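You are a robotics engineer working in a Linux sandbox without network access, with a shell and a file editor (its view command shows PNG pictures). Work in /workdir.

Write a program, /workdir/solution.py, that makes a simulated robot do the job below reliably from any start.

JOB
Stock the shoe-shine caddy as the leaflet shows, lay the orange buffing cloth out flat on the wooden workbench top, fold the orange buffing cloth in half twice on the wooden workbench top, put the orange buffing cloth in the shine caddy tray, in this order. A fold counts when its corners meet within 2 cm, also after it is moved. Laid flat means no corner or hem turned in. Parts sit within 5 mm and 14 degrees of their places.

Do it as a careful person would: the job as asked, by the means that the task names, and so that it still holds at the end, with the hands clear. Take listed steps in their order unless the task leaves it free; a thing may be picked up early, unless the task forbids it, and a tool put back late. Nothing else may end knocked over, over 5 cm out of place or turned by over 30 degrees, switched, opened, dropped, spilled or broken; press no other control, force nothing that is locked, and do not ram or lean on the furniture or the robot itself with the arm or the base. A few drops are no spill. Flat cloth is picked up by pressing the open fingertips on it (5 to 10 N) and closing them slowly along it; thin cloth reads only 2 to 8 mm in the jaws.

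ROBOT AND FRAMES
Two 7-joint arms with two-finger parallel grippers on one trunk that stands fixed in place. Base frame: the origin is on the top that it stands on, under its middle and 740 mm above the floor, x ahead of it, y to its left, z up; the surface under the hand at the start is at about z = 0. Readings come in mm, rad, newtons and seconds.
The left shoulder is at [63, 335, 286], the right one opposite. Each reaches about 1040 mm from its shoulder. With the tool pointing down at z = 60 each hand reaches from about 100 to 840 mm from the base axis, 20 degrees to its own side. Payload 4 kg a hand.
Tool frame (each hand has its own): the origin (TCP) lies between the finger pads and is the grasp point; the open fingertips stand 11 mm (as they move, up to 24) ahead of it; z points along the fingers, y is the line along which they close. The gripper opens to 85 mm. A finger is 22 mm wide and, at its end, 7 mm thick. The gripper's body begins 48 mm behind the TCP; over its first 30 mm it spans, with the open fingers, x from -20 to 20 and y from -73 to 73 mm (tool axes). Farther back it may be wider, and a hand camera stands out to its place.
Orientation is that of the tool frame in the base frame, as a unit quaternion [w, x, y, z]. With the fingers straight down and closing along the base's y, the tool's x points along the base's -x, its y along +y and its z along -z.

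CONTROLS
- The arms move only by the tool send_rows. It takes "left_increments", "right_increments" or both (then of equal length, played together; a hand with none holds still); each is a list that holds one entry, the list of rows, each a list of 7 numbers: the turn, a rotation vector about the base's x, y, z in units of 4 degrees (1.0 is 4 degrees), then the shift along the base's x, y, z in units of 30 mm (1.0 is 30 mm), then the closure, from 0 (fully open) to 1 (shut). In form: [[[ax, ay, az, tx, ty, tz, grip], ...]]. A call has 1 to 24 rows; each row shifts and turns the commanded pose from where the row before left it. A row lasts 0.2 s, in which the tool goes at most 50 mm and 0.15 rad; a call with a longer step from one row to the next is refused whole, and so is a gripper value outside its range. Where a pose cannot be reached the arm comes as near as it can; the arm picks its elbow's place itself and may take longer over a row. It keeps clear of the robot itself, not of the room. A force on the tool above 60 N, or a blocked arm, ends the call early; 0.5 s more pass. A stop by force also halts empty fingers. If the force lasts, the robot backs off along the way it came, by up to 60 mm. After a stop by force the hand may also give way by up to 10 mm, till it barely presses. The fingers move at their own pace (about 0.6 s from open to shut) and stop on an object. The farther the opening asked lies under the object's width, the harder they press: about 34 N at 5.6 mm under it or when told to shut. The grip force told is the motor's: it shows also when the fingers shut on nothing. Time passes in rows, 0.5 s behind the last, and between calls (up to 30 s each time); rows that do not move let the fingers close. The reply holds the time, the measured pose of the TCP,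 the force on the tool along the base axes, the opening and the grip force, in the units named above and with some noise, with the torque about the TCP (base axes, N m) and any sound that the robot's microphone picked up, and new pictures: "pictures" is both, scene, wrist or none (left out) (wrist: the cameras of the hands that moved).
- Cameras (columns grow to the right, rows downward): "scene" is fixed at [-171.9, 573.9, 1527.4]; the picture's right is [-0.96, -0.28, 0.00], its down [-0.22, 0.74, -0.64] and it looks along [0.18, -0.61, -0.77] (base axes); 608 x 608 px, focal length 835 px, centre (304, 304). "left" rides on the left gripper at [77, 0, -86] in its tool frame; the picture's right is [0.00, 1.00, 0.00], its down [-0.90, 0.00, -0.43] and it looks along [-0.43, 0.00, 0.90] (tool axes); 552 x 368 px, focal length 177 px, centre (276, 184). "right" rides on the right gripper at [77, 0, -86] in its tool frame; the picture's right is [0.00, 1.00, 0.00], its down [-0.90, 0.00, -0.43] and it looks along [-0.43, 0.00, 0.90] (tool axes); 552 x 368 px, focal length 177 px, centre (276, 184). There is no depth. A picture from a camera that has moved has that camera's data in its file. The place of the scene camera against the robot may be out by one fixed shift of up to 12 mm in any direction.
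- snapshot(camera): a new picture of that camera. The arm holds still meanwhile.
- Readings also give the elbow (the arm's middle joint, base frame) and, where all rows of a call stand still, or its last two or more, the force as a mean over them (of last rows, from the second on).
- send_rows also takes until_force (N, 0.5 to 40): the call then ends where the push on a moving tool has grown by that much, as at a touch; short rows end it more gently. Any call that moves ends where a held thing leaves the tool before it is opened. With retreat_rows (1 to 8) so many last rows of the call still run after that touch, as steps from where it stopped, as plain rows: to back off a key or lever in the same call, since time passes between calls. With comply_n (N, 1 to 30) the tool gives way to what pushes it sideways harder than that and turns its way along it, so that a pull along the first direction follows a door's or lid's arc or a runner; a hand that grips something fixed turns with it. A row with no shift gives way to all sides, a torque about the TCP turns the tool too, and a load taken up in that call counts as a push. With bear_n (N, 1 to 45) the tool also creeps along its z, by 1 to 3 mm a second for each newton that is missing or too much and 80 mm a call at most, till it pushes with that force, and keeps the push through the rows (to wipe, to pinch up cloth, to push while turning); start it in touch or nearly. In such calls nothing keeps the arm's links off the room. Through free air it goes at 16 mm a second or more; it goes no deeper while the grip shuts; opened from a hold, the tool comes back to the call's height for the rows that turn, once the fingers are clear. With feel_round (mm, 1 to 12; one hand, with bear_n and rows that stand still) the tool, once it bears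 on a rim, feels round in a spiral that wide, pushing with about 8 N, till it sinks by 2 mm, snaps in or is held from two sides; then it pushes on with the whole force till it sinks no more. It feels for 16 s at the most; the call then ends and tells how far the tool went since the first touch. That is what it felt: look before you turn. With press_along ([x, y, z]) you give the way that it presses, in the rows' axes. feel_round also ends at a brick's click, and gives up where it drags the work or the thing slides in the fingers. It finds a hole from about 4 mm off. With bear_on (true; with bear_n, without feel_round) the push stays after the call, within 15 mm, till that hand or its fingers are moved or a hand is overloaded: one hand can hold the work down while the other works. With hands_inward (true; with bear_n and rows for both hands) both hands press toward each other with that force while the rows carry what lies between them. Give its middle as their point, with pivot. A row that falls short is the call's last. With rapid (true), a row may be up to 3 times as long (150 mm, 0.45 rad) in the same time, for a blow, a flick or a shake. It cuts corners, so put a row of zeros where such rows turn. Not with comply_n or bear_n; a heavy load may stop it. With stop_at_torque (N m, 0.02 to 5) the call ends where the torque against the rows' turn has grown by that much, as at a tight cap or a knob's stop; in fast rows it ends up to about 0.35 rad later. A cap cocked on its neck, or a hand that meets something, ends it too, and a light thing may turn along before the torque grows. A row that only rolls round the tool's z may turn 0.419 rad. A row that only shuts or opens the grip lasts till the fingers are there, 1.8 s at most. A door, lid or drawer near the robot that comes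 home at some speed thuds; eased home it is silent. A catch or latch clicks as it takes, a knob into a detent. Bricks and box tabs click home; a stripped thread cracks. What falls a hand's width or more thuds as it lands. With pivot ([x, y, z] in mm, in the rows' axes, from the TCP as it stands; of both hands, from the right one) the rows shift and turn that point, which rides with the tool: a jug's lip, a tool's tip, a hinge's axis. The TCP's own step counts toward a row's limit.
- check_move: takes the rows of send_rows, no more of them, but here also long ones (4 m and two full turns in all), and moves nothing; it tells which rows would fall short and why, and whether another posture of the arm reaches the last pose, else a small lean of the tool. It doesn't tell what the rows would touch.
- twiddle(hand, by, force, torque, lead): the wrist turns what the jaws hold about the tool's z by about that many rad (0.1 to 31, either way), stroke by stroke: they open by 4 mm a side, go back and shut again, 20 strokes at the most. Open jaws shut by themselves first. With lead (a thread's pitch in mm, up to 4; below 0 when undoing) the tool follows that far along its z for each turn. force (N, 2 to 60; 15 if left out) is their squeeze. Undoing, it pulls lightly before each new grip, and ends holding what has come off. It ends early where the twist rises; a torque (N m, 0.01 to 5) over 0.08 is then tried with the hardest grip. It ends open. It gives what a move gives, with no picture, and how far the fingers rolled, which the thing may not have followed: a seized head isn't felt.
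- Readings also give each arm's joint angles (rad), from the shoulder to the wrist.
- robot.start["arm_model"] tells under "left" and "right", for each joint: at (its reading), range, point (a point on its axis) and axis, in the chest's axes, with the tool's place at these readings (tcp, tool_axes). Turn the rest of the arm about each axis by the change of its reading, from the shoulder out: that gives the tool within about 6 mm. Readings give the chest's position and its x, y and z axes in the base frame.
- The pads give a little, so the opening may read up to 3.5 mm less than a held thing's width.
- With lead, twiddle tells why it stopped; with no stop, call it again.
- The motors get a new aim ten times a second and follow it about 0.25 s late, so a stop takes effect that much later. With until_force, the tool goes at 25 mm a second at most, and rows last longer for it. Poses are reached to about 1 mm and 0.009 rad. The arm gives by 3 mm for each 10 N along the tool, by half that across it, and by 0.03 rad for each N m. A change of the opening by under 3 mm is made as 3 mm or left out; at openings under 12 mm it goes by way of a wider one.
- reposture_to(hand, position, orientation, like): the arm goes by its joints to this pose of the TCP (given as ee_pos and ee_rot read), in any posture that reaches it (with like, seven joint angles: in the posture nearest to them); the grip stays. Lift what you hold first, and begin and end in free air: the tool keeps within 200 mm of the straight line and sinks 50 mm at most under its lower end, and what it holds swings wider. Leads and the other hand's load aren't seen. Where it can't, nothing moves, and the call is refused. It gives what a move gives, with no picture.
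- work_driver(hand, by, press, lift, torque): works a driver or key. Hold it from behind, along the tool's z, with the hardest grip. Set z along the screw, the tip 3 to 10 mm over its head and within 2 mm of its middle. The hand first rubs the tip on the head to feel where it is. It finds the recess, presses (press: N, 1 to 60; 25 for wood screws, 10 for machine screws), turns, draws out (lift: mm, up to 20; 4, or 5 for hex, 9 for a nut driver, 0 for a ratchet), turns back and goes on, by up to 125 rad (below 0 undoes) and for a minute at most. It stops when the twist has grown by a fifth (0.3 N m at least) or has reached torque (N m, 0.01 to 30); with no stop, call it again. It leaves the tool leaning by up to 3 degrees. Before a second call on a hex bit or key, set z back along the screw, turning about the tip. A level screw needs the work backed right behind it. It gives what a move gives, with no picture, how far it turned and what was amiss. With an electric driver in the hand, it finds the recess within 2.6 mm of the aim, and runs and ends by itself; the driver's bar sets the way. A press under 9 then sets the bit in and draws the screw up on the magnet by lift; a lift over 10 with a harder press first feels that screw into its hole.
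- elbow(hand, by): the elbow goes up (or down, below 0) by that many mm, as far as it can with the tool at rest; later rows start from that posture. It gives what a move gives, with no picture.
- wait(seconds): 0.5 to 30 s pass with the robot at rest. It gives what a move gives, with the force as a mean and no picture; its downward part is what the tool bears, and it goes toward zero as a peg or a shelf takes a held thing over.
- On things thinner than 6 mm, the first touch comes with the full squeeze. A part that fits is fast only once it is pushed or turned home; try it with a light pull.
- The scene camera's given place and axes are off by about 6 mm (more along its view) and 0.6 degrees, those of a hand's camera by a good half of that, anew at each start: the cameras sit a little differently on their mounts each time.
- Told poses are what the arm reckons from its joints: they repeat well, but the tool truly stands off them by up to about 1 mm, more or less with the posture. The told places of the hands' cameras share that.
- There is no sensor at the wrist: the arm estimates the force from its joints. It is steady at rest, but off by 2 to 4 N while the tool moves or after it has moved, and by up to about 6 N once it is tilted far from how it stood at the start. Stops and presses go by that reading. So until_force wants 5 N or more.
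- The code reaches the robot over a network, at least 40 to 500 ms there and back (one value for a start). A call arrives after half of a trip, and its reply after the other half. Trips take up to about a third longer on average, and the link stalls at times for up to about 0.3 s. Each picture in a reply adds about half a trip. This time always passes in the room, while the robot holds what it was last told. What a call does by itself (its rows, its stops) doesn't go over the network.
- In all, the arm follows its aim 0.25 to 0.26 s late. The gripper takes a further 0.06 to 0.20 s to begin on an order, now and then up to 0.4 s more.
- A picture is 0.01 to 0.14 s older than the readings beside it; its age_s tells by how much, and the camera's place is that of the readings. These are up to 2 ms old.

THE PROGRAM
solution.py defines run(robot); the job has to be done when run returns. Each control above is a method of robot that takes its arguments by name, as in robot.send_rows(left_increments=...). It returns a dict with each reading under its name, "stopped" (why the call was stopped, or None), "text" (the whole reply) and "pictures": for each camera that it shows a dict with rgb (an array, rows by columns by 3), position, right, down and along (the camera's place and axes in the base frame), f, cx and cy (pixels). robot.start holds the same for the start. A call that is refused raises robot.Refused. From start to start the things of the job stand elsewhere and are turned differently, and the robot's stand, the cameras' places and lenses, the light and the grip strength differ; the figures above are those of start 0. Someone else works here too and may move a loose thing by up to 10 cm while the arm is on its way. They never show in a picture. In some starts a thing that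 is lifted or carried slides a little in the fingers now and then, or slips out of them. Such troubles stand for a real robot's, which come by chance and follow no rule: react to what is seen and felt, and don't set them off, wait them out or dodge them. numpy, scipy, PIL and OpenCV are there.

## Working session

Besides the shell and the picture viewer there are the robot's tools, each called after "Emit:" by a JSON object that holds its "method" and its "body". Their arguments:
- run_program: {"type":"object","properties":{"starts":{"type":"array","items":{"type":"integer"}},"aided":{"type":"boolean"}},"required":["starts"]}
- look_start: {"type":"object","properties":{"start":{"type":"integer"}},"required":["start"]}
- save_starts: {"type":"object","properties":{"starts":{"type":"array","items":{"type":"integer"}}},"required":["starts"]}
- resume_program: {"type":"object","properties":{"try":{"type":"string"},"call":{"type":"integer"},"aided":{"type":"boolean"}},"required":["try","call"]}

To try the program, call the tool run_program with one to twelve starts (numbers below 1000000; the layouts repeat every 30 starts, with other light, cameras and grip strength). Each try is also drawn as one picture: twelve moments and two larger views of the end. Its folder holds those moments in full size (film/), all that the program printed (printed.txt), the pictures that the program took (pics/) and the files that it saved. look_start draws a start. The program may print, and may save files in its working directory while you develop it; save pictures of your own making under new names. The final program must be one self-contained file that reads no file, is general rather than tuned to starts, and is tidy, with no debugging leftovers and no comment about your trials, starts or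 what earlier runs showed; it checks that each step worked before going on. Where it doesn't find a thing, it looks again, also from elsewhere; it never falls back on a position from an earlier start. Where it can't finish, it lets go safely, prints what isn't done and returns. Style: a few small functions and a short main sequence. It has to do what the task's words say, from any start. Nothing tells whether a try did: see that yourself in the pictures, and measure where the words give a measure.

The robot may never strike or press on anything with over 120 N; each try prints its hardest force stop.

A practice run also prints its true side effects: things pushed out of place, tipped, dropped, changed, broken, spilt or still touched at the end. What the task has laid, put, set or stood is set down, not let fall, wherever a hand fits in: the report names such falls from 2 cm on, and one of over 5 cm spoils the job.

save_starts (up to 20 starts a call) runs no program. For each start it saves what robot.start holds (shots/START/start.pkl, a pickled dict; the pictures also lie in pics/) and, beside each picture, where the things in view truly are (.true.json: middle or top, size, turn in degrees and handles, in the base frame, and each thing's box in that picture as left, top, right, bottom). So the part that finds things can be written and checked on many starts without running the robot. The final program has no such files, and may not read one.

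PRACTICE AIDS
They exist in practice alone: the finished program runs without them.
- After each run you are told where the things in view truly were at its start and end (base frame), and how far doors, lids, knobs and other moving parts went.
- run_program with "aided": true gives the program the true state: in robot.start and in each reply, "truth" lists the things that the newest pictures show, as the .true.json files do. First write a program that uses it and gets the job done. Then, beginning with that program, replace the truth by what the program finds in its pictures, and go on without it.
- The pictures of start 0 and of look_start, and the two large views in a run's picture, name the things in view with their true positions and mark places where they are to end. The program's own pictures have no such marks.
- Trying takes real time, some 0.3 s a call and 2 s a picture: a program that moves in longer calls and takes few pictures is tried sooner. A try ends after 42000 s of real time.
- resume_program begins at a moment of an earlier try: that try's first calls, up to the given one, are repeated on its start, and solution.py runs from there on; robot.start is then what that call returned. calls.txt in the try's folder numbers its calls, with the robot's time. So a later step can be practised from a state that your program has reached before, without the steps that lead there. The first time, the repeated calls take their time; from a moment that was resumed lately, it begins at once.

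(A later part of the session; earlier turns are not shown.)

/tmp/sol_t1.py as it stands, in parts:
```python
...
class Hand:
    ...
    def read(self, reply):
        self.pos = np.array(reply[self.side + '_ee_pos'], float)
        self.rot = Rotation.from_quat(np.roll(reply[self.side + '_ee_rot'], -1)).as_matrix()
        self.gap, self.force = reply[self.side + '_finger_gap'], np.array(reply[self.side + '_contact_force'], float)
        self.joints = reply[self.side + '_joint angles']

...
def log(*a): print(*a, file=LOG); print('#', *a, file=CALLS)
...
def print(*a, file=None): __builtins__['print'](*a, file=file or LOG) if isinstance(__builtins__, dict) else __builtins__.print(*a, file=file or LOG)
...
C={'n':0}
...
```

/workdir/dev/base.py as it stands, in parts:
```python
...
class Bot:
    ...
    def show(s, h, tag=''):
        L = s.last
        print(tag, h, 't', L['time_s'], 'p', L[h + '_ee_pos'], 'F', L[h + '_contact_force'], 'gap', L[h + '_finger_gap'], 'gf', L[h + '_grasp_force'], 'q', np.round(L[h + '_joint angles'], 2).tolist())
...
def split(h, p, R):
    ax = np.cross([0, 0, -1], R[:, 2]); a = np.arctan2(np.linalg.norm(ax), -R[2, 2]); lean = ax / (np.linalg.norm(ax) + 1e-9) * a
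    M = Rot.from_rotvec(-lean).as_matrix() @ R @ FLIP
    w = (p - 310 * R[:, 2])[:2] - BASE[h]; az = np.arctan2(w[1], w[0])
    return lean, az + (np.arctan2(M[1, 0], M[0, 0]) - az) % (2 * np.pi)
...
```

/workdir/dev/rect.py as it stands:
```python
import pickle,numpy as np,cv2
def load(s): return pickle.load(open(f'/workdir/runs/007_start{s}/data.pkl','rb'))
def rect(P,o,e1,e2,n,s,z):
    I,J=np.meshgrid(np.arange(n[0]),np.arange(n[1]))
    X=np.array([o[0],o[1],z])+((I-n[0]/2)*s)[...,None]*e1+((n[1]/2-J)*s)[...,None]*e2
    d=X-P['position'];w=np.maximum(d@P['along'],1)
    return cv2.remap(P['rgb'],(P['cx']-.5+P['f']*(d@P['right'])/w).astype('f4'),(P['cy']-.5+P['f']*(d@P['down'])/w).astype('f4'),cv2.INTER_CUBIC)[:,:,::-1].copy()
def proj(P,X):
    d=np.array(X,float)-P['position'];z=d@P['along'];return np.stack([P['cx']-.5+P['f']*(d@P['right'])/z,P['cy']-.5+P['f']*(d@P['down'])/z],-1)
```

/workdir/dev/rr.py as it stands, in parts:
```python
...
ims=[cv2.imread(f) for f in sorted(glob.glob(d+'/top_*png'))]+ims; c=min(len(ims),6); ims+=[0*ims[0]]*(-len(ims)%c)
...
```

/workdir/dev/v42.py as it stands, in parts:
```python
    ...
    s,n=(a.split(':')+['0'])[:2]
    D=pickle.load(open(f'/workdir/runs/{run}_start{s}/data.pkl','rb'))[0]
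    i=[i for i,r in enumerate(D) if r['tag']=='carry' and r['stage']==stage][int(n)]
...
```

```bash
cd /workdir/dev; cat lib.py rr.py; cat > pics.py <<'EOF'
"""pics.py out cols scale RUN:start:tag:t0:t1 ..."""
import sys, pickle, numpy as np, cv2
out, cols, sc = sys.argv[1], int(sys.argv[2]), float(sys.argv[3]); ims = []; C = {}
for a in sys.argv[4:]:
    run, s, tag, t0, t1 = a.split(':')
    if (run, s) not in C: C[run, s] = pickle.load(open(f'/workdir/runs/{run}_start{s}/data.pkl', 'rb'))[0]
    for d in C[run, s]:
        if (not tag or d['tag'] in tag.split(',')) and float(t0) <= d['t'] <= float(t1):
            for v in d['views']:
                im = cv2.resize(v[0]['rgb'][:, :, ::-1], None, fx=sc, fy=sc, interpolation=cv2.INTER_AREA if sc < 1 else cv2.INTER_CUBIC).copy()
                cv2.putText(im, f"{s} {d['tag']} {d.get('stage','')} {d['t']:.0f}", (4, 16), 0, .55, (255, 255, 255), 2); ims.append(im)
while len(ims) % cols: ims.append(ims[0] * 0)
cv2.imwrite(out, np.vstack([np.hstack(ims[i:i + cols]) for i in range(0, len(ims), cols)]))
EOF
python3 pics.py /tmp/a.png 3 1 057:27:wipe2:1680:1690 057:30:wipe2:1085:1090 057:27:wipe2:1160:1250 057:42:wipe2:1700:1765
```

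```text
import pickle, sys, os
_src = ''.join(open(f'/workdir/dev/{p}.py').read() for p in ('p0_head','p1_view','p2_arm','p3_find','p4_stock','p4b_leaflet','p5_cloth'))
exec(_src)
def r0(x): return np.round(np.asarray(x, float)).astype(int).tolist()
def r1(x): return np.round(np.asarray(x, float), 1).tolist()
def note(*a): pass
import glob, json
from rect import load
class Stub:
    def __init__(s, n): s.start = pickle.load(open(f'/workdir/shots/{n}/start.pkl', 'rb'))
def truth_of(n):
    T = {}
    for f in glob.glob(f'/workdir/shots/{n}/pics/*.true.json'):
        t = json.load(open(f)); T.update({x['name']: x for x in (t if isinstance(t, list) else t.get('things'))})
    return T
def frame_of(t): return Frame(*t['centre'][:2], np.radians(t['yaw']))
LAYOUT_B = (2, 6, 12, 22, 24, 29)
def bench_of(n):
    m = n if n in (1,2,3,6,12,14,16,18,20,22,23,26) else 2 if n in LAYOUT_B else 1
    D, T = load(m); hands = [Hand(Stub(n), s) for s in ('left', 'right')]
    v = [View(d['pic'], d['pos'], d['rot'] if np.shape(d['rot']) == (3, 3) else Rotation.from_quat(np.roll(d['rot'], -1)).as_matrix(), 85, np.zeros(6)) for d in D if d['side'] == 'right']
    return hands, Bench(hands, v, wood_tone(v), frame_of(T['wooden shine caddy']), frame_of(truth_of(n)['caddy leaflet']))
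from lib import *
d=sorted(glob.glob('/workdir/runs/*_start*'))[-1]; print(d, os.popen('date +%H:%M').read().strip())
for l in open(d+'/log.txt'):
    if 'short: row 1' not in l: print(l.rstrip().replace(', ',',')[:200])
D=pickle.load(open(d+'/data.pkl','rb'))[0]; ims=[]
for r in D:
    if r['views'] and 'ring' not in r and r['tag'] in (sys.argv[1].split(',') if len(sys.argv)>1 else ()):
        im=np.ascontiguousarray(r['views'][0][0]['rgb'][60:320,146:406,::-1]); cv2.putText(im,r.get('stage','')+r['tag'],(4,16),0,.5,(255,255,255),1); ims.append(im)
ims=[cv2.imread(f) for f in sorted(glob.glob(d+'/top_*png'))]+ims; c=min(len(ims),6); ims+=[0*ims[0]]*(-len(ims)%c)
cv2.imwrite('/workdir/view/a.jpg',np.vstack([np.hstack(ims[i:i+c]) for i in range(0,len(ims),c)]),[1,90])
```

View /tmp/a.png

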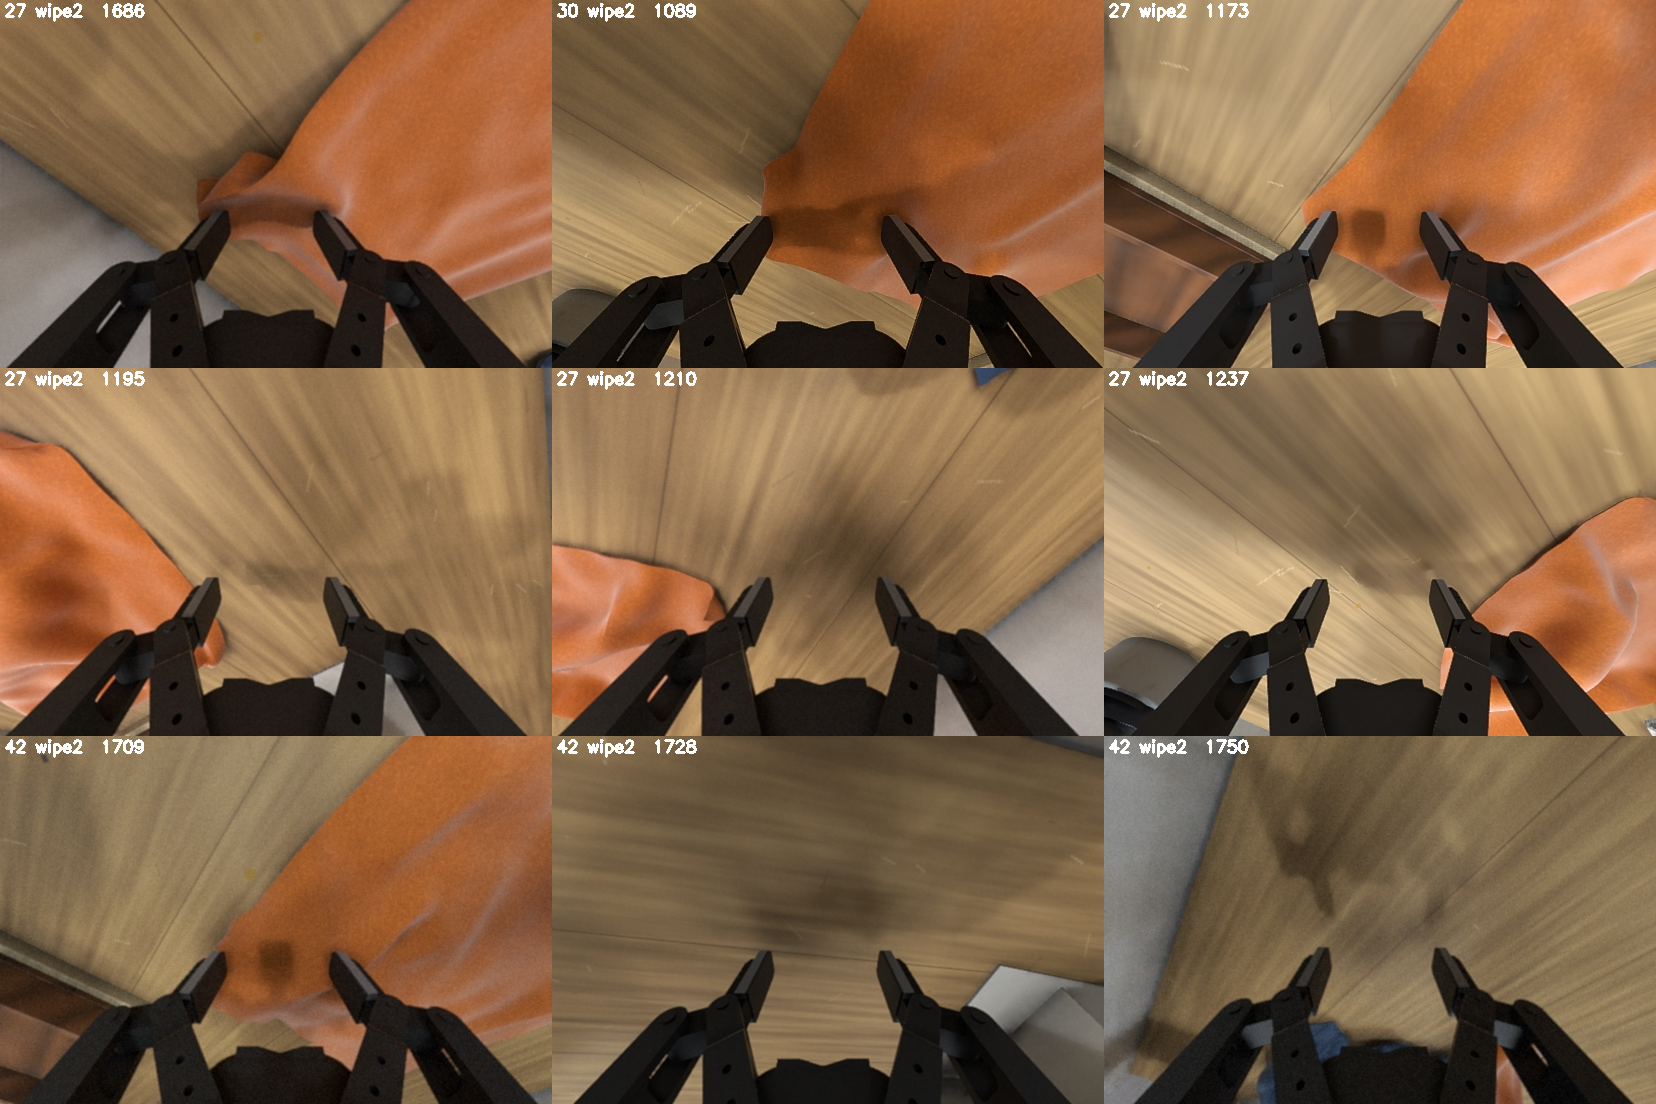

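```bash
cd /workdir/dev; cat grid.py; cat > tp.py <<'EOF'
"""tp.py out cols scale RUN:start:first:last ..."""
import sys, glob, numpy as np, cv2
out, cols, sc = sys.argv[1], int(sys.argv[2]), float(sys.argv[3]); ims = []
for a in sys.argv[4:]:
    run, s, k0, k1 = a.split(':')
    for f in sorted(glob.glob(f'/workdir/runs/{run}_start{s}/top_*.png'))[int(k0) - 1:int(k1)]:
        im = cv2.imread(f); cv2.putText(im, s, (4, 20), 0, .7, (0, 255, 255), 2); ims.append(cv2.resize(im, None, fx=sc, fy=sc, interpolation=cv2.INTER_AREA))
ims += [0 * ims[0]] * (-len(ims) % cols)
cv2.imwrite(out, np.vstack([np.hstack(ims[i:i + cols]) for i in range(0, len(ims), cols)]), [1, 90])
EOF
python3 tp.py /tmp/a.jpg 9 0.8 057:40:1:16 057:42:21:31 057:31:4:27
```

```text
import sys,glob,cv2,numpy as np
# grid.py RUN scale cols starts...
run,k,cols=sys.argv[1],float(sys.argv[2]),int(sys.argv[3]); rows=[]
for s in sys.argv[4:]:
    ims=[cv2.imread(f) for f in sorted(glob.glob(f'runs/{run}_start{s}/top_*.png'))]
    if not ims: continue
    cv2.putText(ims[0],s,(4,26),0,1,(0,255,0),2)
    for i in range(0,len(ims),cols):
        part=ims[i:i+cols]; part+= [0*ims[0]]*(cols-len(part)); rows.append(np.hstack([np.pad(p,((0,2),(0,2),(0,0))) for p in part]))
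cv2.imwrite('view/a.jpg',cv2.resize(np.vstack(rows),None,fx=k,fy=k,interpolation=cv2.INTER_AREA),[1,88])
```

View /tmp/a.jpg

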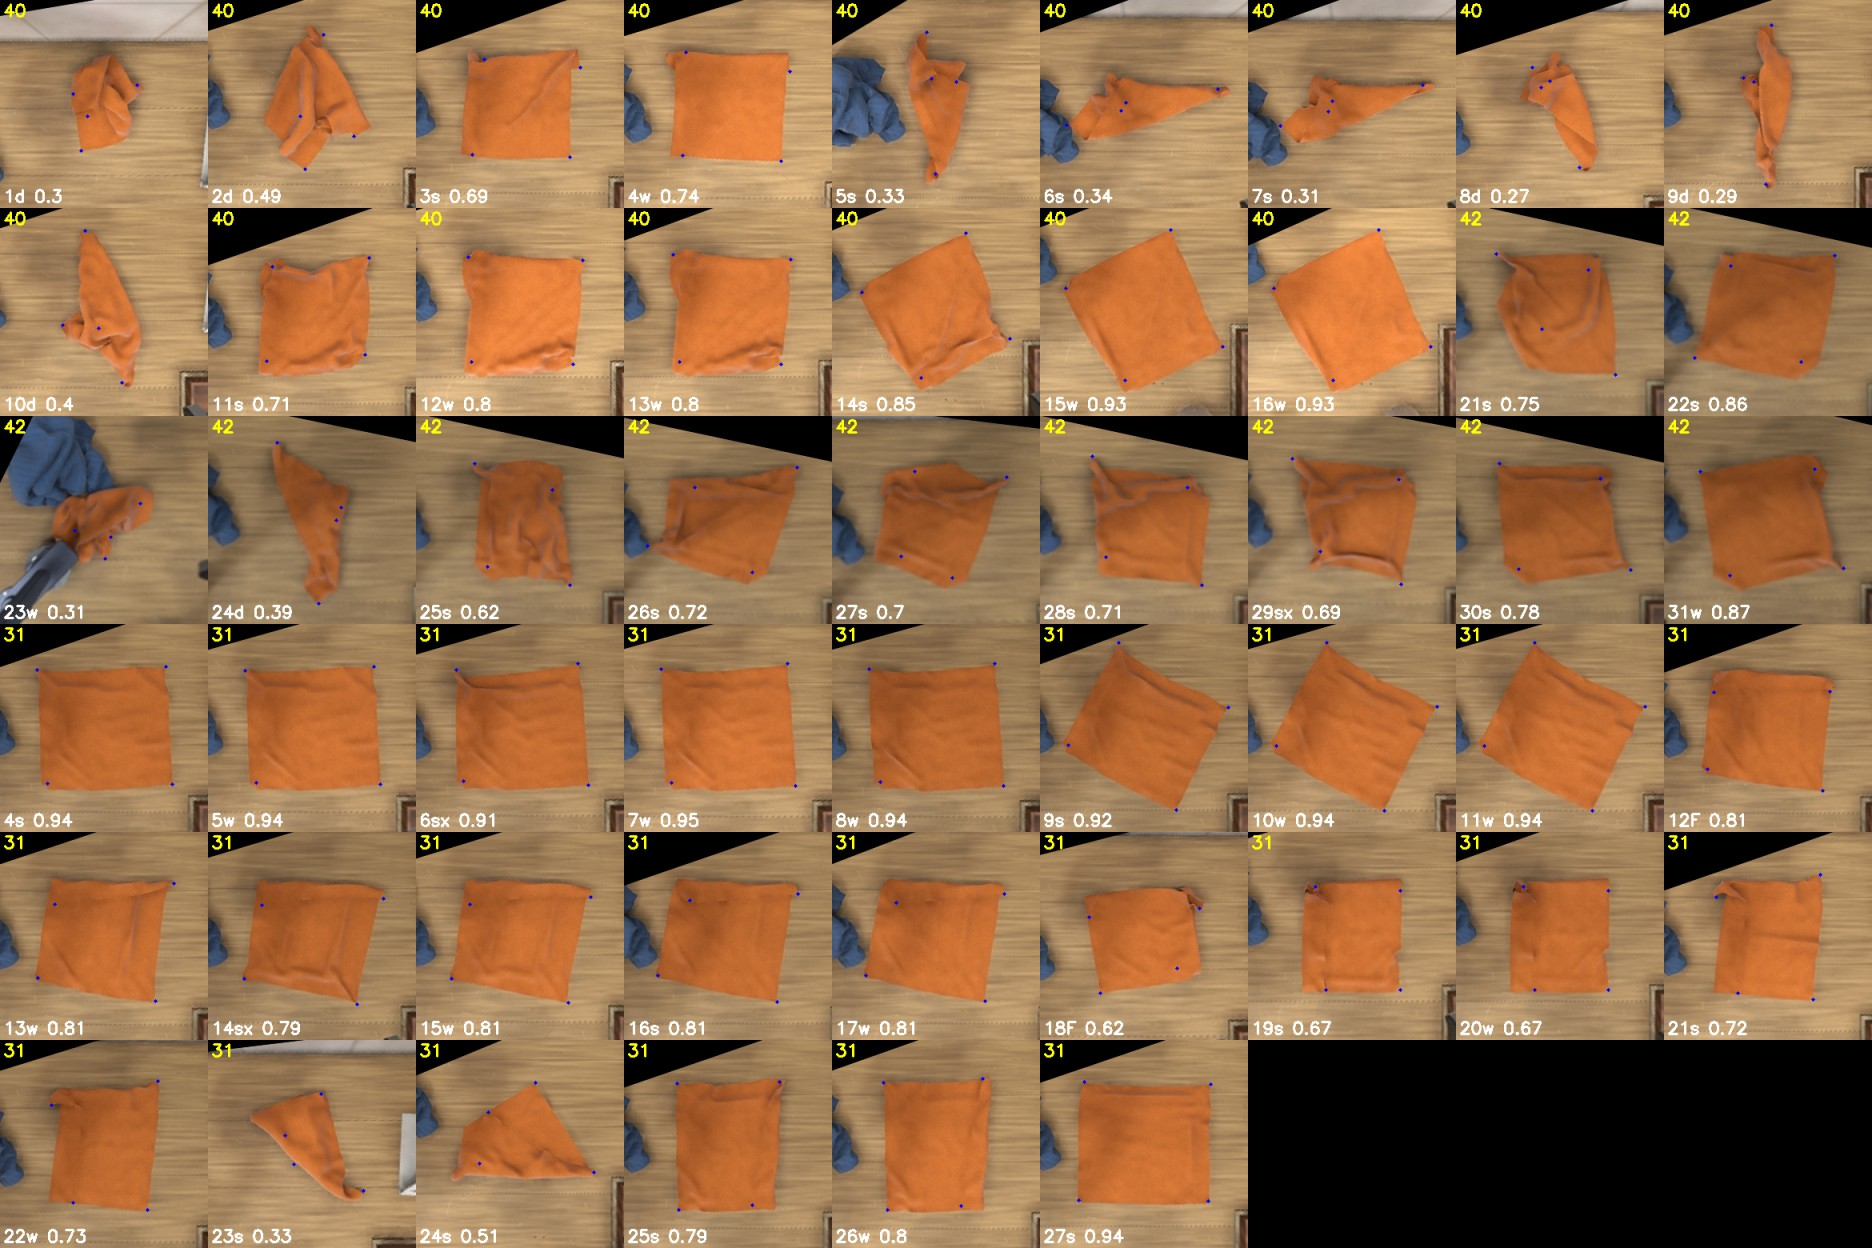

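```bash
cd /workdir/dev; python3 pics.py /tmp/a.jpg 4 0.85 057:32:at,f2,f3:1200:1450 057:42:at,f2:850:890 057:36:at,f3:1290:1370 057:34:at:1550:1610; python3 tp.py /tmp/b.jpg 7 1 057:32:11:15 057:42:6:9 057:36:17:18 057:32:19:20
```

```text
(no output)
```

View /tmp/a.jpg

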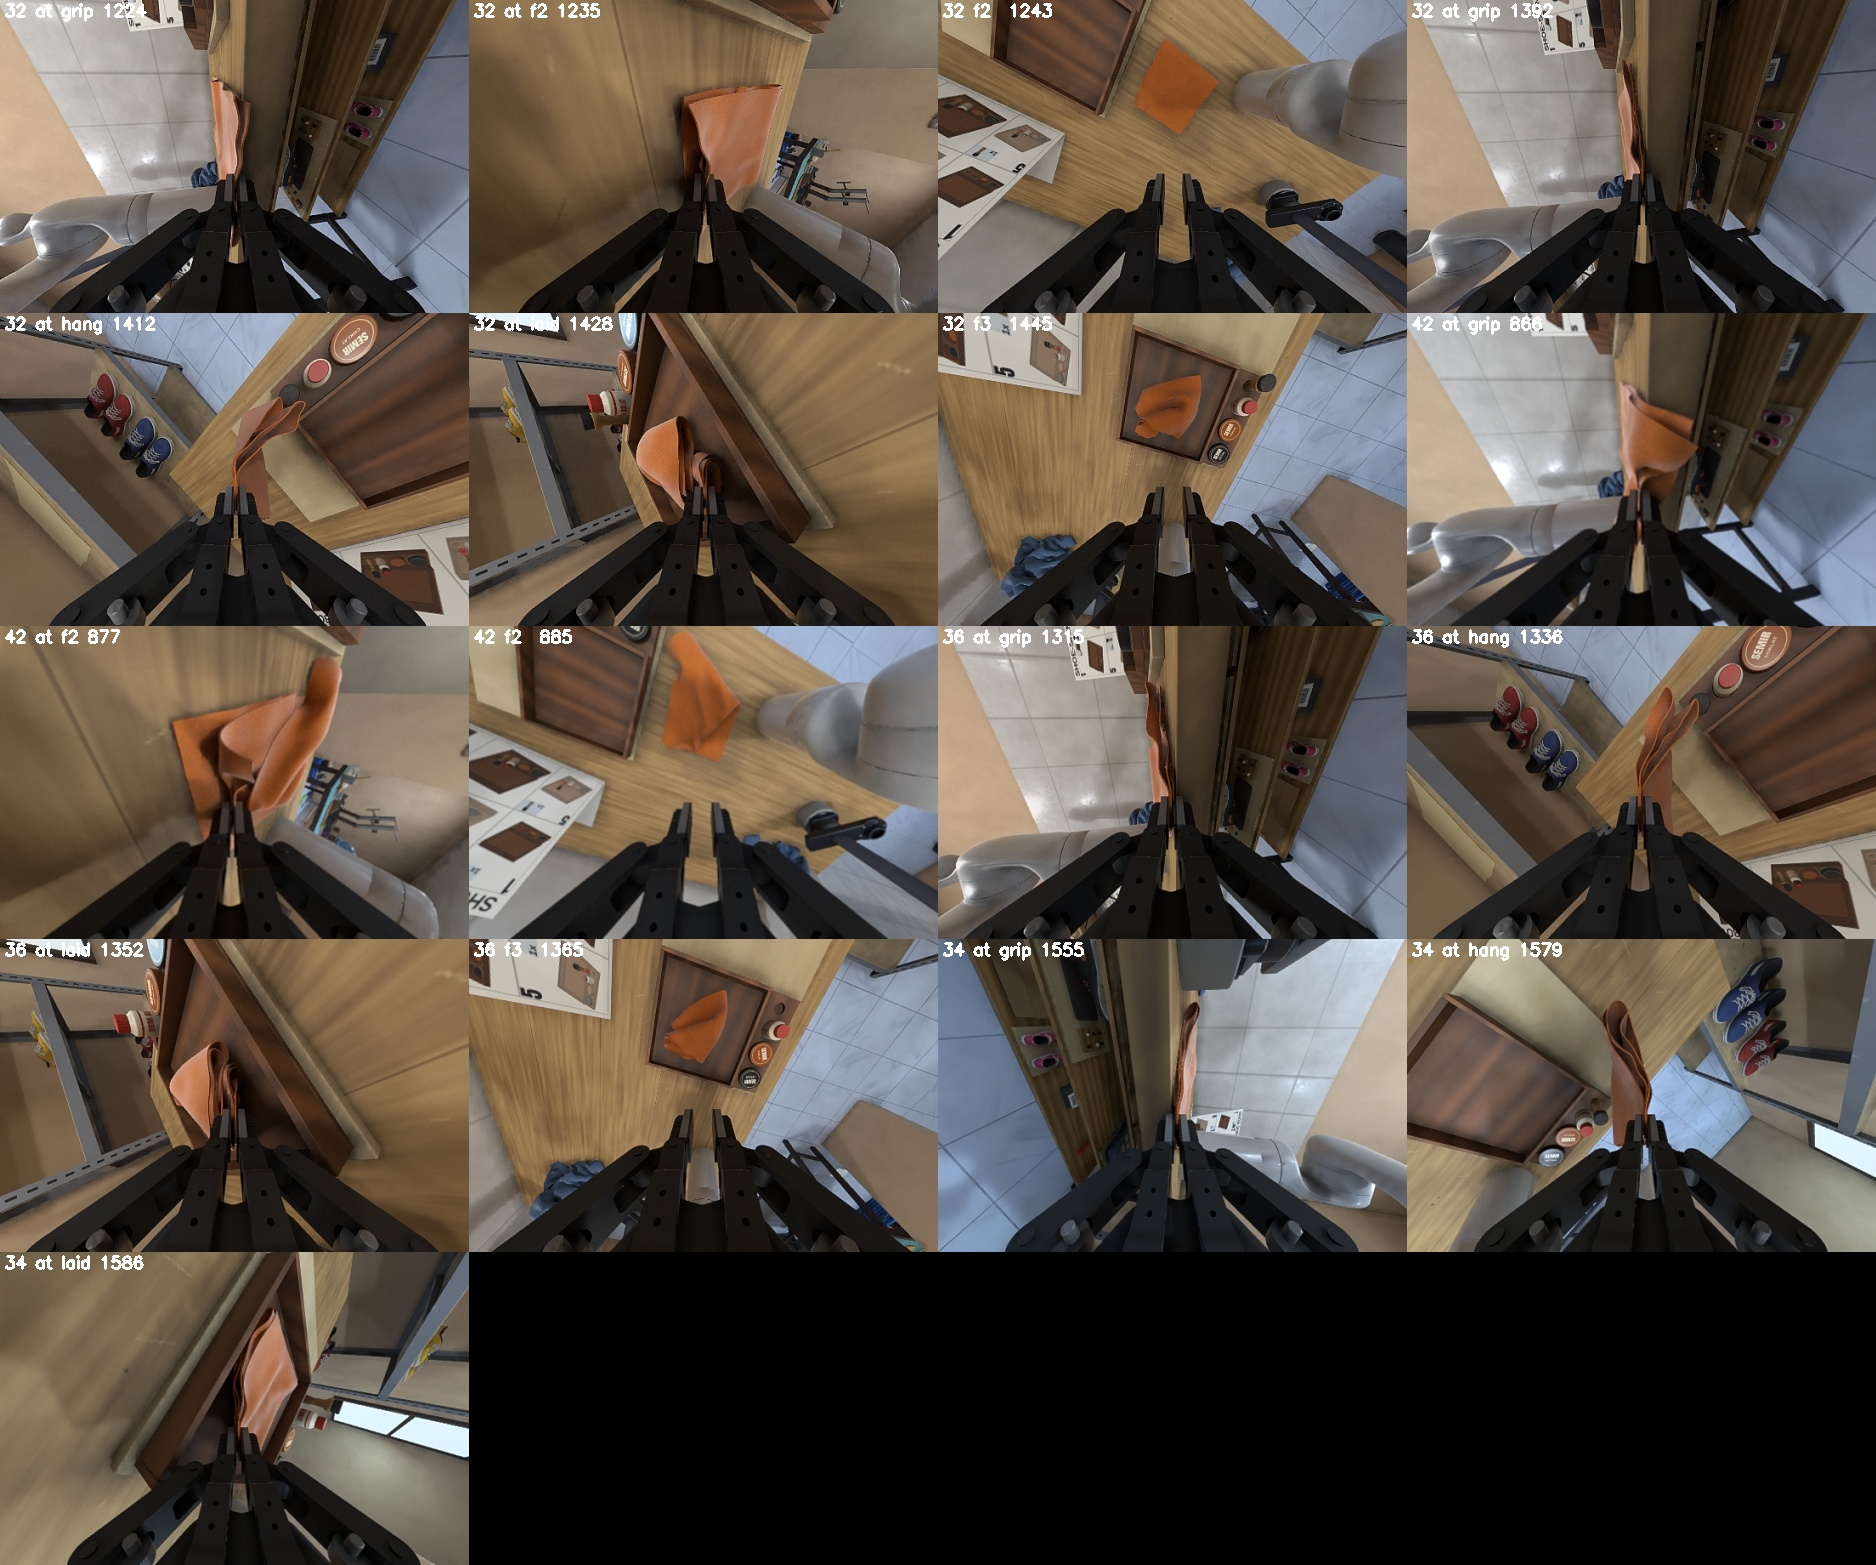

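View /tmp/b.jpg

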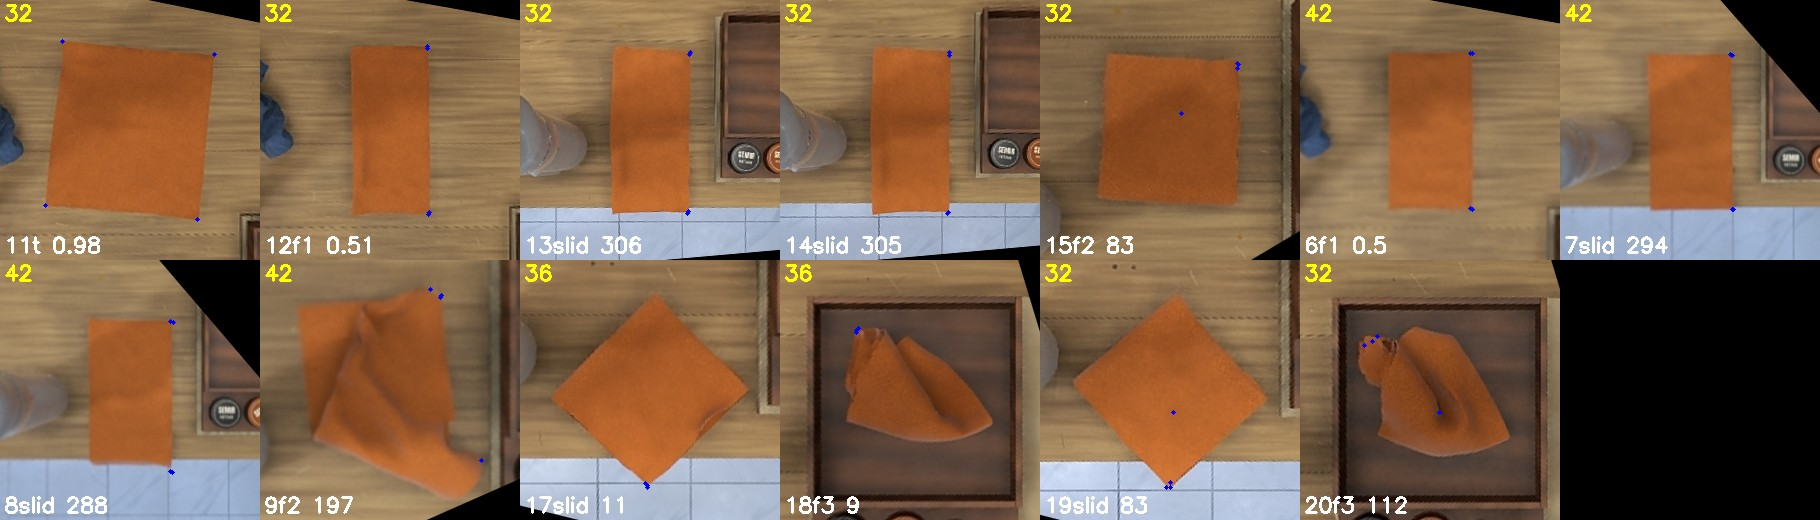

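```bash
cd /workdir/runs; cat > ../dev/show.sh <<'EOF'
# show.sh RUN start t0 t1 [q]
awk -v a=$3 -v b=$4 '{ if ($1=="#") { if (on) print } else { on = ($2>=a && $2<=b); if (on) print } }' /workdir/runs/$1_start$2/moves.txt | if [ -z "$5" ]; then sed 's/ q\[[^]]*\]//g'; else cat; fi | sed 's/, /,/g' | cut -c1-260
EOF
chmod +x ../dev/show.sh; ../dev/show.sh 057 36 1300 1356 q; echo; ../dev/show.sh 057 34 1556 1590 q; echo;  ../dev/show.sh 057 32 775 850 q; grep -n "1342\|1351" 057_start36/calls.txt | cut -c1-400
```

```text
536 1308.3 swing<take_by_faces repo   r[5.3,-620.9,250.7] F[1,1,0] g70.1 q[-2.0,0.4,-0.0,1.7,-0.2,1.6,1.2]
537 1308.3 can_move<take_by_faces chec  
538 1312.6 follow<take_by_faces send   r[77.3,-554.4,7.8] F[4,0,2] g84.8 q[-2.1,1.4,-0.1,1.6,-0.3,1.6,1.4]
539 1314.8 take_by_faces<stow send   r[77.2,-554.5,8.2] F[4,0,3] g3.8 q[-2.1,1.4,-0.1,1.6,-0.3,1.6,1.4]
540 1314.8 look<note snap {'camera': 'right'} 
#   at grip [5,4,4] [[29,2,9],[27,1,7],[27,0,7],[32,2,9]] 6 3.8
541 1321.3 follow<take_by_faces send   r[151.0,-484.3,266.5] F[0,1,-1] g3.8 q[-1.6,-0.2,-0.2,2.2,-0.2,1.3,0.7]
542 1322.9 follow<take_by_faces send   r[175.1,-462.7,354.8] F[-1,2,-1] g3.8 q[-1.6,-0.4,-0.4,2.0,-0.2,1.5,0.4]
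543 1328.6 swing<stow repo   r[264.6,-550.2,369.5] F[0,1,0] g3.8 q[-0.8,-0.1,-0.1,1.8,0.1,1.4,-1.3]
544 1333.0 swing<stow repo   r[480.4,-748.2,362.6] F[-1,1,-1] g3.8 q[-0.6,0.5,0.2,1.0,0.1,1.4,-2.4]
545 1336.2 follow<stow send   r[475.4,-715.9,267.2] F[1,1,0] g3.8 q[-0.4,0.5,0.2,1.4,0.3,1.0,-2.6]
546 1336.2 look<note snap {'camera': 'right'} 
#   at hang [-270,-40,245] [[-261,-41,268],[-258,-46,267],[-259,-47,267],[-259,-45,271]] 6 3.8
#   ! 1342.1 heard: thud,thud,thud
547 1342.1 follow<stow send   r[458.8,-610.3,199.4] F[0,0,0] g3.8 q[-0.2,0.4,0.0,1.9,0.8,0.8,-1.3]
548 1347.5 follow<stow send   r[448.1,-566.2,159.0] F[1,0,0] g3.8 q[-0.4,0.6,-0.4,2.0,1.2,1.0,1.2]
549 1352.0 follow<stow send   r[435.8,-438.0,63.6] F[1,-1,0] g3.8 q[-0.0,0.9,-0.5,2.0,1.2,1.3,1.7]
550 1352.0 look<note snap {'camera': 'right'} 
#   at laid [-1,0,48] [[18,-6,64],[19,1,62],[18,-9,63],[21,-7,66]] 10 3.8
551 1353.7 slip_out<stow send   r[435.9,-437.9,63.5] F[1,0,-1] g16.0 q[-0.0,0.9,-0.5,2.0,1.2,1.3,1.7]
552 1355.5 slip_out<stow send   r[436.2,-403.6,93.5] F[0,-1,-1] g16.0 q[0.0,0.9,-0.5,2.0,1.1,1.4,1.8]

556 1561.5 follow<take_by_faces send   r[13.2,-162.9,267.6] F[0,0,0] g4.0 q[2.4,-0.2,0.2,2.2,0.2,1.3,-0.7]
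557 1563.4 follow<take_by_faces send   r[45.6,-163.6,354.4] F[1,-1,0] g4.0 q[2.4,-0.4,0.4,2.0,0.2,1.5,-0.4]
558 1570.1 swing<stow repo   r[359.2,-316.0,369.8] F[1,0,-1] g4.0 q[0.2,0.0,0.1,1.6,0.1,1.6,0.3]
559 1575.1 swing<stow repo   r[61.4,-717.2,363.2] F[1,-2,0] g4.0 q[-1.3,0.0,0.1,1.7,0.3,1.3,0.5]
560 1578.7 follow<stow send   r[80.7,-690.7,266.8] F[0,-1,0] g4.0 q[-1.2,0.1,0.0,2.0,0.5,0.9,0.2]
561 1578.7 look<note snap {'camera': 'right'} 
#   at hang [-270,-40,245] [[-262,-30,267],[-260,-39,270],[-261,-40,266],[-261,-41,263]] 11 4.0
562 1585.2 follow<stow send   r[241.8,-472.5,67.6] F[0,0,0] g4.0 q[-0.2,0.8,-0.3,2.2,0.8,1.1,-1.7]
563 1586.4 follow<stow send   r[250.3,-465.0,61.9] F[-2,-1,-1] g4.0 q[-0.2,0.9,-0.4,2.2,0.8,1.2,-1.7]
564 1586.4 look<note snap {'camera': 'right'} 
#   at laid [1,0,46] [[18,8,64],[20,-1,65],[18,-1,62],[16,-1,59]] 11 4.0

331 799.6 swing<get_ready repo   r[315.7,-196.2,333.9] F[2,0,0] g0.0 q[0.5,-0.0,-0.0,1.8,0.0,1.4,0.3]
#   ! refused reposture_to it found no way there; nothing moved
332 799.6 can_move<swing chec  
333 805.7 swing<get_ready send   l[458.6,-14.2,344.4] F[0,0,0] g0.0 q[0.9,0.5,0.4,1.0,-0.2,1.6,-0.9]
334 806.9 swing<get_ready send   l[507.0,-15.9,332.3] F[0,0,-1] g0.0 q[0.9,0.7,0.5,0.9,-0.3,1.7,-1.2]
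335 806.9 can_move<get_ready chec  
336 809.7 press_on<pinch_up send   l[506.7,-17.1,28.2] F[0,0,0] g40.0 q[0.9,0.9,0.4,1.4,-0.5,0.9,-1.1] r[316.0,-195.3,28.1] F[3,1,0] g40.0 q[0.5,0.6,-0.0,2.4,0.0,0.2,0.2]
337 811.1 press_on<pinch_up send {'bear_n': 8}  l[507.4,-18.0,23.7] F[-1,1,7] g40.3 q[0.9,0.9,0.4,1.4,-0.5,0.9,-1.1] r[316.0,-195.2,23.9] F[1,1,9] g40.0 q[0.5,0.6,-0.0,2.4,0.0,0.2,0.2]
338 815.0 stroke<pinch_up send {'bear_n': 8}  l[508.7,-18.6,25.3] F[0,1,8] g2.6 q[0.9,0.9,0.4,1.4,-0.5,0.9,-1.1] r[316.0,-195.1,25.5] F[2,1,8] g2.6 q[0.5,0.6,-0.0,2.4,0.0,0.2,0.2]
339 816.0 pinch_up<lay_down send   l[507.1,-16.4,34.6] F[1,0,-1] g2.6 q[0.9,0.9,0.4,1.4,-0.4,0.9,-1.1] r[315.8,-195.2,38.1] F[3,0,0] g2.6 q[0.5,0.5,-0.0,2.4,0.0,0.3,0.2]
#   carry t816 rl lane [-405,299] -180 m 226 0.6 gaps [2.6,2.6]
340 819.3 lay_down<fold_once send   l[582.0,-121.3,175.4] F[-1,0,-2] g2.6 q[0.9,0.7,0.3,1.5,-0.6,0.4,-1.0] r[396.4,-305.8,174.6] F[1,1,-1] g2.6 q[0.7,0.2,0.2,2.4,1.0,0.7,-0.6]
#   ! 820.2 left hand short: row 1
341 820.2 raise_elbow<lay_down elbo {'by': 60}  l[581.6,-121.2,174.7] F[-1,0,-2] g2.6 q[0.9,0.7,0.3,1.5,-0.6,0.4,-1.0]
342 822.1 lay_down<fold_once send   l[582.5,-120.6,175.4] F[-1,0,-2] g2.6 q[0.9,0.7,0.3,1.5,-0.6,0.4,-1.0] r[396.9,-305.6,174.4] F[2,1,0] g2.6 q[0.7,0.2,0.2,2.4,1.0,0.7,-0.6]
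343 822.1 look<note snap {'camera': 'right'} 
#   ! 826.5 the left upper arm leant on something,up to 94 N
#   ! 826.5 stopped in row 18 (left hand): the arm was blocked (upper arm on something outside); the commanded pose is now the measured one
344 826.5 lay_down<fold_once send  STOP l[443.2,8.6,59.4] F[2,5,-5] g2.6 q[0.3,0.7,-0.5,2.3,-0.5,-0.4,-0.8] r[261.7,-170.5,57.4] F[2,0,-1] g2.6 q[1.3,0.6,-0.0,2.4,0.9,0.7,-1.4]
345 826.5 look<note snap {'camera': 'right'} 
#   ! 829.8 the left upper arm leant on something,up to 63 N
346 829.8 lay_down<fold_once send   l[441.9,5.6,60.2] F[0,0,-2] g36.5 q[0.3,0.7,-0.5,2.3,-0.5,-0.4,-0.8] r[262.0,-170.6,57.5] F[2,0,-1] g36.5 q[1.3,0.6,-0.0,2.4,0.9,0.7,-1.4]
347 831.0 lay_down<fold_once send   l[441.2,5.0,97.3] F[-1,0,-2] g36.5 q[0.3,0.6,-0.5,2.2,-0.6,-0.3,-0.8] r[261.9,-170.4,93.9] F[2,0,0] g36.5 q[1.2,0.5,-0.1,2.3,0.8,0.8,-1.3]
348 833.6 rise<let_go send   l[441.0,4.7,309.0] F[0,0,-2] g36.5 q[0.8,0.1,0.2,1.9,-0.3,0.5,-1.2] r[260.8,-170.8,309.8] F[1,1,0] g36.5 q[1.1,0.0,-0.2,2.0,0.5,1.4,-0.7]
349 841.4 swing<stand_by repo   l[59.7,9.8,430.1] F[0,0,-2] g36.5 q[1.6,0.0,0.1,1.4,-0.0,1.7,1.0]
350 845.2 swing<look_down repo   r[222.8,-239.4,439.2] F[3,0,-2] g36.5 q[0.5,-0.3,0.0,1.7,0.0,1.8,-1.7]
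351 845.2 look<look_down snap {'camera': 'right'} 
547:547 1342.1 s send_rows
```

```bash
cd /workdir/runs; python3 - <<'EOF'
import glob,re,ast,numpy as np
rows=[]
for f in sorted(glob.glob('0[345][0-9]_start*/log.txt')):
    L=open(f).read().split('\n')
    for i,l in enumerate(L):
        if l.startswith('held'):
            m=re.findall(r"\('(\w+)', (\[[^]]*\]), (\d+), (\d+)\)",l); q=re.findall(r"\) \[([\d.]+)\]$",l)
            if len(m)==2:
                d=[x for x in L[i+1:i+5] if x.startswith('  down')]; fl=[x for x in L[i+1:i+6] if x.startswith('  felt')]
                rows.append((f[:11],m[0][0],ast.literal_eval(m[0][1]),ast.literal_eval(m[1][1]),m[0][3],m[1][2],q,d[0].split(None,2)[2] if d else '',fl[0].split(None,2)[2] if fl else ''))
print(len(rows))
for k in ('bla','tan','bot','dau'):
    R=[r for r in rows if r[1]==k]; E=np.array([r[2] for r in R]); F=np.array([r[3] for r in R])
    print(k,len(R),'exp med',np.median(E,0),'fit med',np.median(F,0), 'lat exp',np.percentile(np.hypot(*E.T[:2]),[50,90]).round(1),'lat fit',np.percentile(np.hypot(*F.T[:2]),[50,90]).round(1))
    for r in R:
        if np.linalg.norm(r[2])>3 or np.linalg.norm(r[3])>3: print('   ',*r)
EOF
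cat ../dev/kin.py | head -40; python3 -c "
import pickle; s=pickle.load(open('/workdir/shots/2/start.pkl','rb')); print(s['arm_model']['left']); print([k for k in s])"
```

```text
137
bla 32 exp med [-0.15  0.    0.7 ] fit med [-0.1 -0.2 -0.2] lat exp [0.6 1.4] lat fit [0.8 1.1]
    057_start27 bla [0.5, -0.2, 0.7] [3.1, 2.0, -4.3] 1 8 ['53.6'] [0.5, 0.5, 0.6] 
    057_start33 bla [-0.6, 0.3, -3.1] [-0.1, 0.1, -0.5] 4 1 ['97.5'] [-0.5, -0.6, 2.8] 
    057_start37 bla [0.9, 2.0, -2.5] [-0.9, 0.6, -0.1] 5 2 ['98.7'] [-0.9, -0.1, 2.4] 
tan 34 exp med [-0.05  0.05  0.7 ] fit med [-0.1   0.1  -0.05] lat exp [0.6 1. ] lat fit [0.8 1.3]
    045_start5/ tan [0.4, 0.3, -6.0] [-0.9, -1.0, -0.8] 2 1 ['97.4'] [0.4, 0.5, 4.8] 
    045_start9/ tan [0.4, 1.0, -6.6] [-0.5, 0.4, -1.7] 2 0 ['98.1'] [-0.8, -0.2, 5.1] 
    057_start35 tan [0.6, 1.3, -7.0] [-1.2, -0.3, -1.6] 4 1 ['86.6'] [-0.3, -0.3, 6.5] [-1.2, -9.0, 2.6]
bot 35 exp med [0.1 0.  0.6] fit med [ 0.5  1.2 -1.8] lat exp [0.5 1. ] lat fit [1.6 2.7]
    038_start14 bot [0.1, -0.5, 1.0] [-1.5, 4.5, -4.7] 1 3 ['65.0'] [0.3, 0.5, -1.0] 
    038_start23 bot [0.2, 0.7, 0.0] [1.7, 2.7, -3.1] 1 2 ['82.1'] [-0.1, 0.2, -1.0] 
    038_start29 bot [0.8, -0.3, -0.5] [1.2, -0.3, -5.4] 1 8 ['71.5'] [-0.5, 1.5, -1.5] 
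    045_start0/ bot [0.5, 0.6, 1.6] [1.4, 1.9, -1.9] 1 1 ['89.7'] [-0.4, 0.1, -0.3] 
    045_start13 bot [-0.2, 0.2, 0.6] [-0.1, 1.4, -2.8] 1 0 ['89.6'] [0.6, -0.4, -0.9] 
    045_start4/ bot [-0.2, -0.2, 1.6] [1.2, 1.5, -2.4] 0 0 ['87.9'] [1.0, -0.0, -0.3] 
    045_start7/ bot [0.0, -0.1, -0.3] [1.4, 1.7, -3.3] 1 0 ['94.1'] [0.0, -1.1, 6.6] [-0.2, 1.4, -3.1]
    045_start8/ bot [0.2, 0.2, 0.5] [0.4, 1.7, -2.5] 0 0 ['84.1'] [-0.3, 0.1, 0.3] 
    045_start9/ bot [-0.2, 0.7, 5.2] [-0.1, 2.6, -3.2] 0 1 ['85.1'] [0.1, 0.5, -1.1] 
    057_start36 bot [0.5, -1.1, 0.2] [2.1, -1.2, -3.1] 1 1 ['94.8'] [-0.0, -0.6, -0.7] 
    057_start37 bot [0.1, 1.2, 1.2] [2.7, 3.8, -6.5] 1 1 ['84.7'] [-0.5, 0.8, 2.6] 
    057_start8/ bot [-0.2, 0.8, 0.6] [1.0, 1.9, -2.6] 0 0 ['90.6'] [0.5, -0.0, -1.2] 
dau 36 exp med [ 0.3 -0.1  0.4] fit med [ 0.2 -0.5  1.6] lat exp [0.9 1.9] lat fit [0.8 1.9]
    038_start0/ dau [0.9, -2.3, 0.6] [0.7, -1.4, 3.3] 4 4 ['64.3'] [0.0, 0.0, 2.6] 
    038_start3/ dau [0.8, -0.5, 1.4] [0.8, -1.4, 4.0] 1 1 ['68.4'] [0.2, 0.1, 2.9] 
    045_start0/ dau [0.3, -2.0, 0.4] [0.2, -1.3, 3.6] 2 2 ['69.5'] [0.1, 0.6, 2.8] 
    045_start27 dau [2.0, -3.1, 9.1] [2.9, -4.5, 8.8] 0 2 ['78.9'] [0.8, -0.2, 19.0] [-0.3, -2.4, 9.1]
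    045_start9/ dau [-1.0, 1.5, 9.3] [1.0, -2.0, 3.7] 0 2 ['80.0'] [-0.0, 0.2, 4.0] 
    057_start35 dau [0.3, -1.0, 2.9] [0.8, -1.4, 4.1] 1 3 ['80.5'] [0.5, -0.1, 13.2] [-4.3, -2.4, 2.9]
import numpy as np, pickle
from scipy.spatial.transform import Rotation as Rot
from scipy.optimize import least_squares
exec(open('/workdir/dev/base.py').read())
st=pickle.load(open('/workdir/shots/0/start.pkl','rb'))
AM=st['arm_model']; CH=np.array([0,0,285.8])
def fk(h,q,pts=False):
    m=AM[h]; R=np.eye(3); t=np.zeros(3); P=[];A=[]
    for a,p,d in zip(m['axis'],m['point'],np.array(q)-m['at']):
        a=np.array(a);p=np.array(p)
        P.append(R@p+t+CH);A.append(R@a)
        r=Rot.from_rotvec(a*d).as_matrix()
        t=R@(p-r@p)+t; R=R@r
    p=R@np.array(m['tcp'])+t+CH; Q=R@np.array(m['tool_axes']).T
    return (p,Q,np.array(P),np.array(A)) if pts else (p,Q)
def ik(h,p,Q,q0=None):
    m=AM[h]; rg=np.array(m['range']); q0=np.array(m['at'] if q0 is None else q0)
    def f(q):
        a,B=fk(h,q); return np.r_[a-p,200*Rot.from_matrix(B@Q.T).as_rotvec(),(q[2])*0.5]
    r=least_squares(f,np.clip(q0,rg[:,0]+.01,rg[:,1]-.01),bounds=(rg[:,0],rg[:,1]))
    return r.x,np.linalg.norm(r.fun[:6])
if __name__=='__main__':
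    print(fk('right',[-1.031, 0.049, 0.281, 2.424, -0.023, 0.67, -1.813],True))
    for y in(-462,-525,-580,-622):
      for tilt in(0,10,20,30,40):
        q,e=ik('right',np.array([37,y,50]),down(-90,-tilt),[-1.5,0.1,0,2.3,0,0.7,0]); print(y,tilt,q.round(2),round(e,1))
{'at': [0.69098, 0.86935, -0.03246, 0.45117, 0.02566, 1.82125, 2.43473], 'range': [[-3.05433, 3.05433], [-2.19911, 2.19911], [-3.05433, 3.05433], [0.03491, 2.53073], [-3.05433, 3.05433], [-2.04204, 2.04204], [-3.05433, 3.05433]], 'point': [[60.0, 330.0, -128.3], [63.4, 334.1, 0.0], [191.3, 236.6, 135.8], [311.0, 129.4, 271.7], [460.6, -6.4, 323.5], [538.6, -73.0, 349.8], [538.5, -73.1, 182.3]], 'axis': [[0.0, 0.0, -1.0], [0.6372, 0.7707, 0.0], [0.5887, -0.4868, 0.6453], [0.653, 0.757, -0.0247], [0.7376, -0.6282, 0.2478], [0.6484, 0.7613, 0.0001], [0.0, 0.0001, -1.0]], 'slides': [False, False, False, False, False, False, False], 'tcp': [538.5, -73.1, 40.3], 'tool_axes': [[-1.0, -0.0014, 0.0], [-0.0014, 1.0, 0.0001], [0.0, 0.0001, -1.0]]}
['stopped', 'text', 'time_s', 'left_ee_pos', 'left_ee_rot', 'left_contact_force', 'left_torque', 'left_finger_gap', 'left_grasp_force', 'left_joint angles', 'left_elbow', 'right_ee_pos', 'right_ee_rot', 'right_contact_force', 'right_torque', 'right_finger_gap', 'right_grasp_force', 'right_joint angles', 'right_elbow', 'chest position', 'chest axes', 'pictures', 'arm_model']
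```

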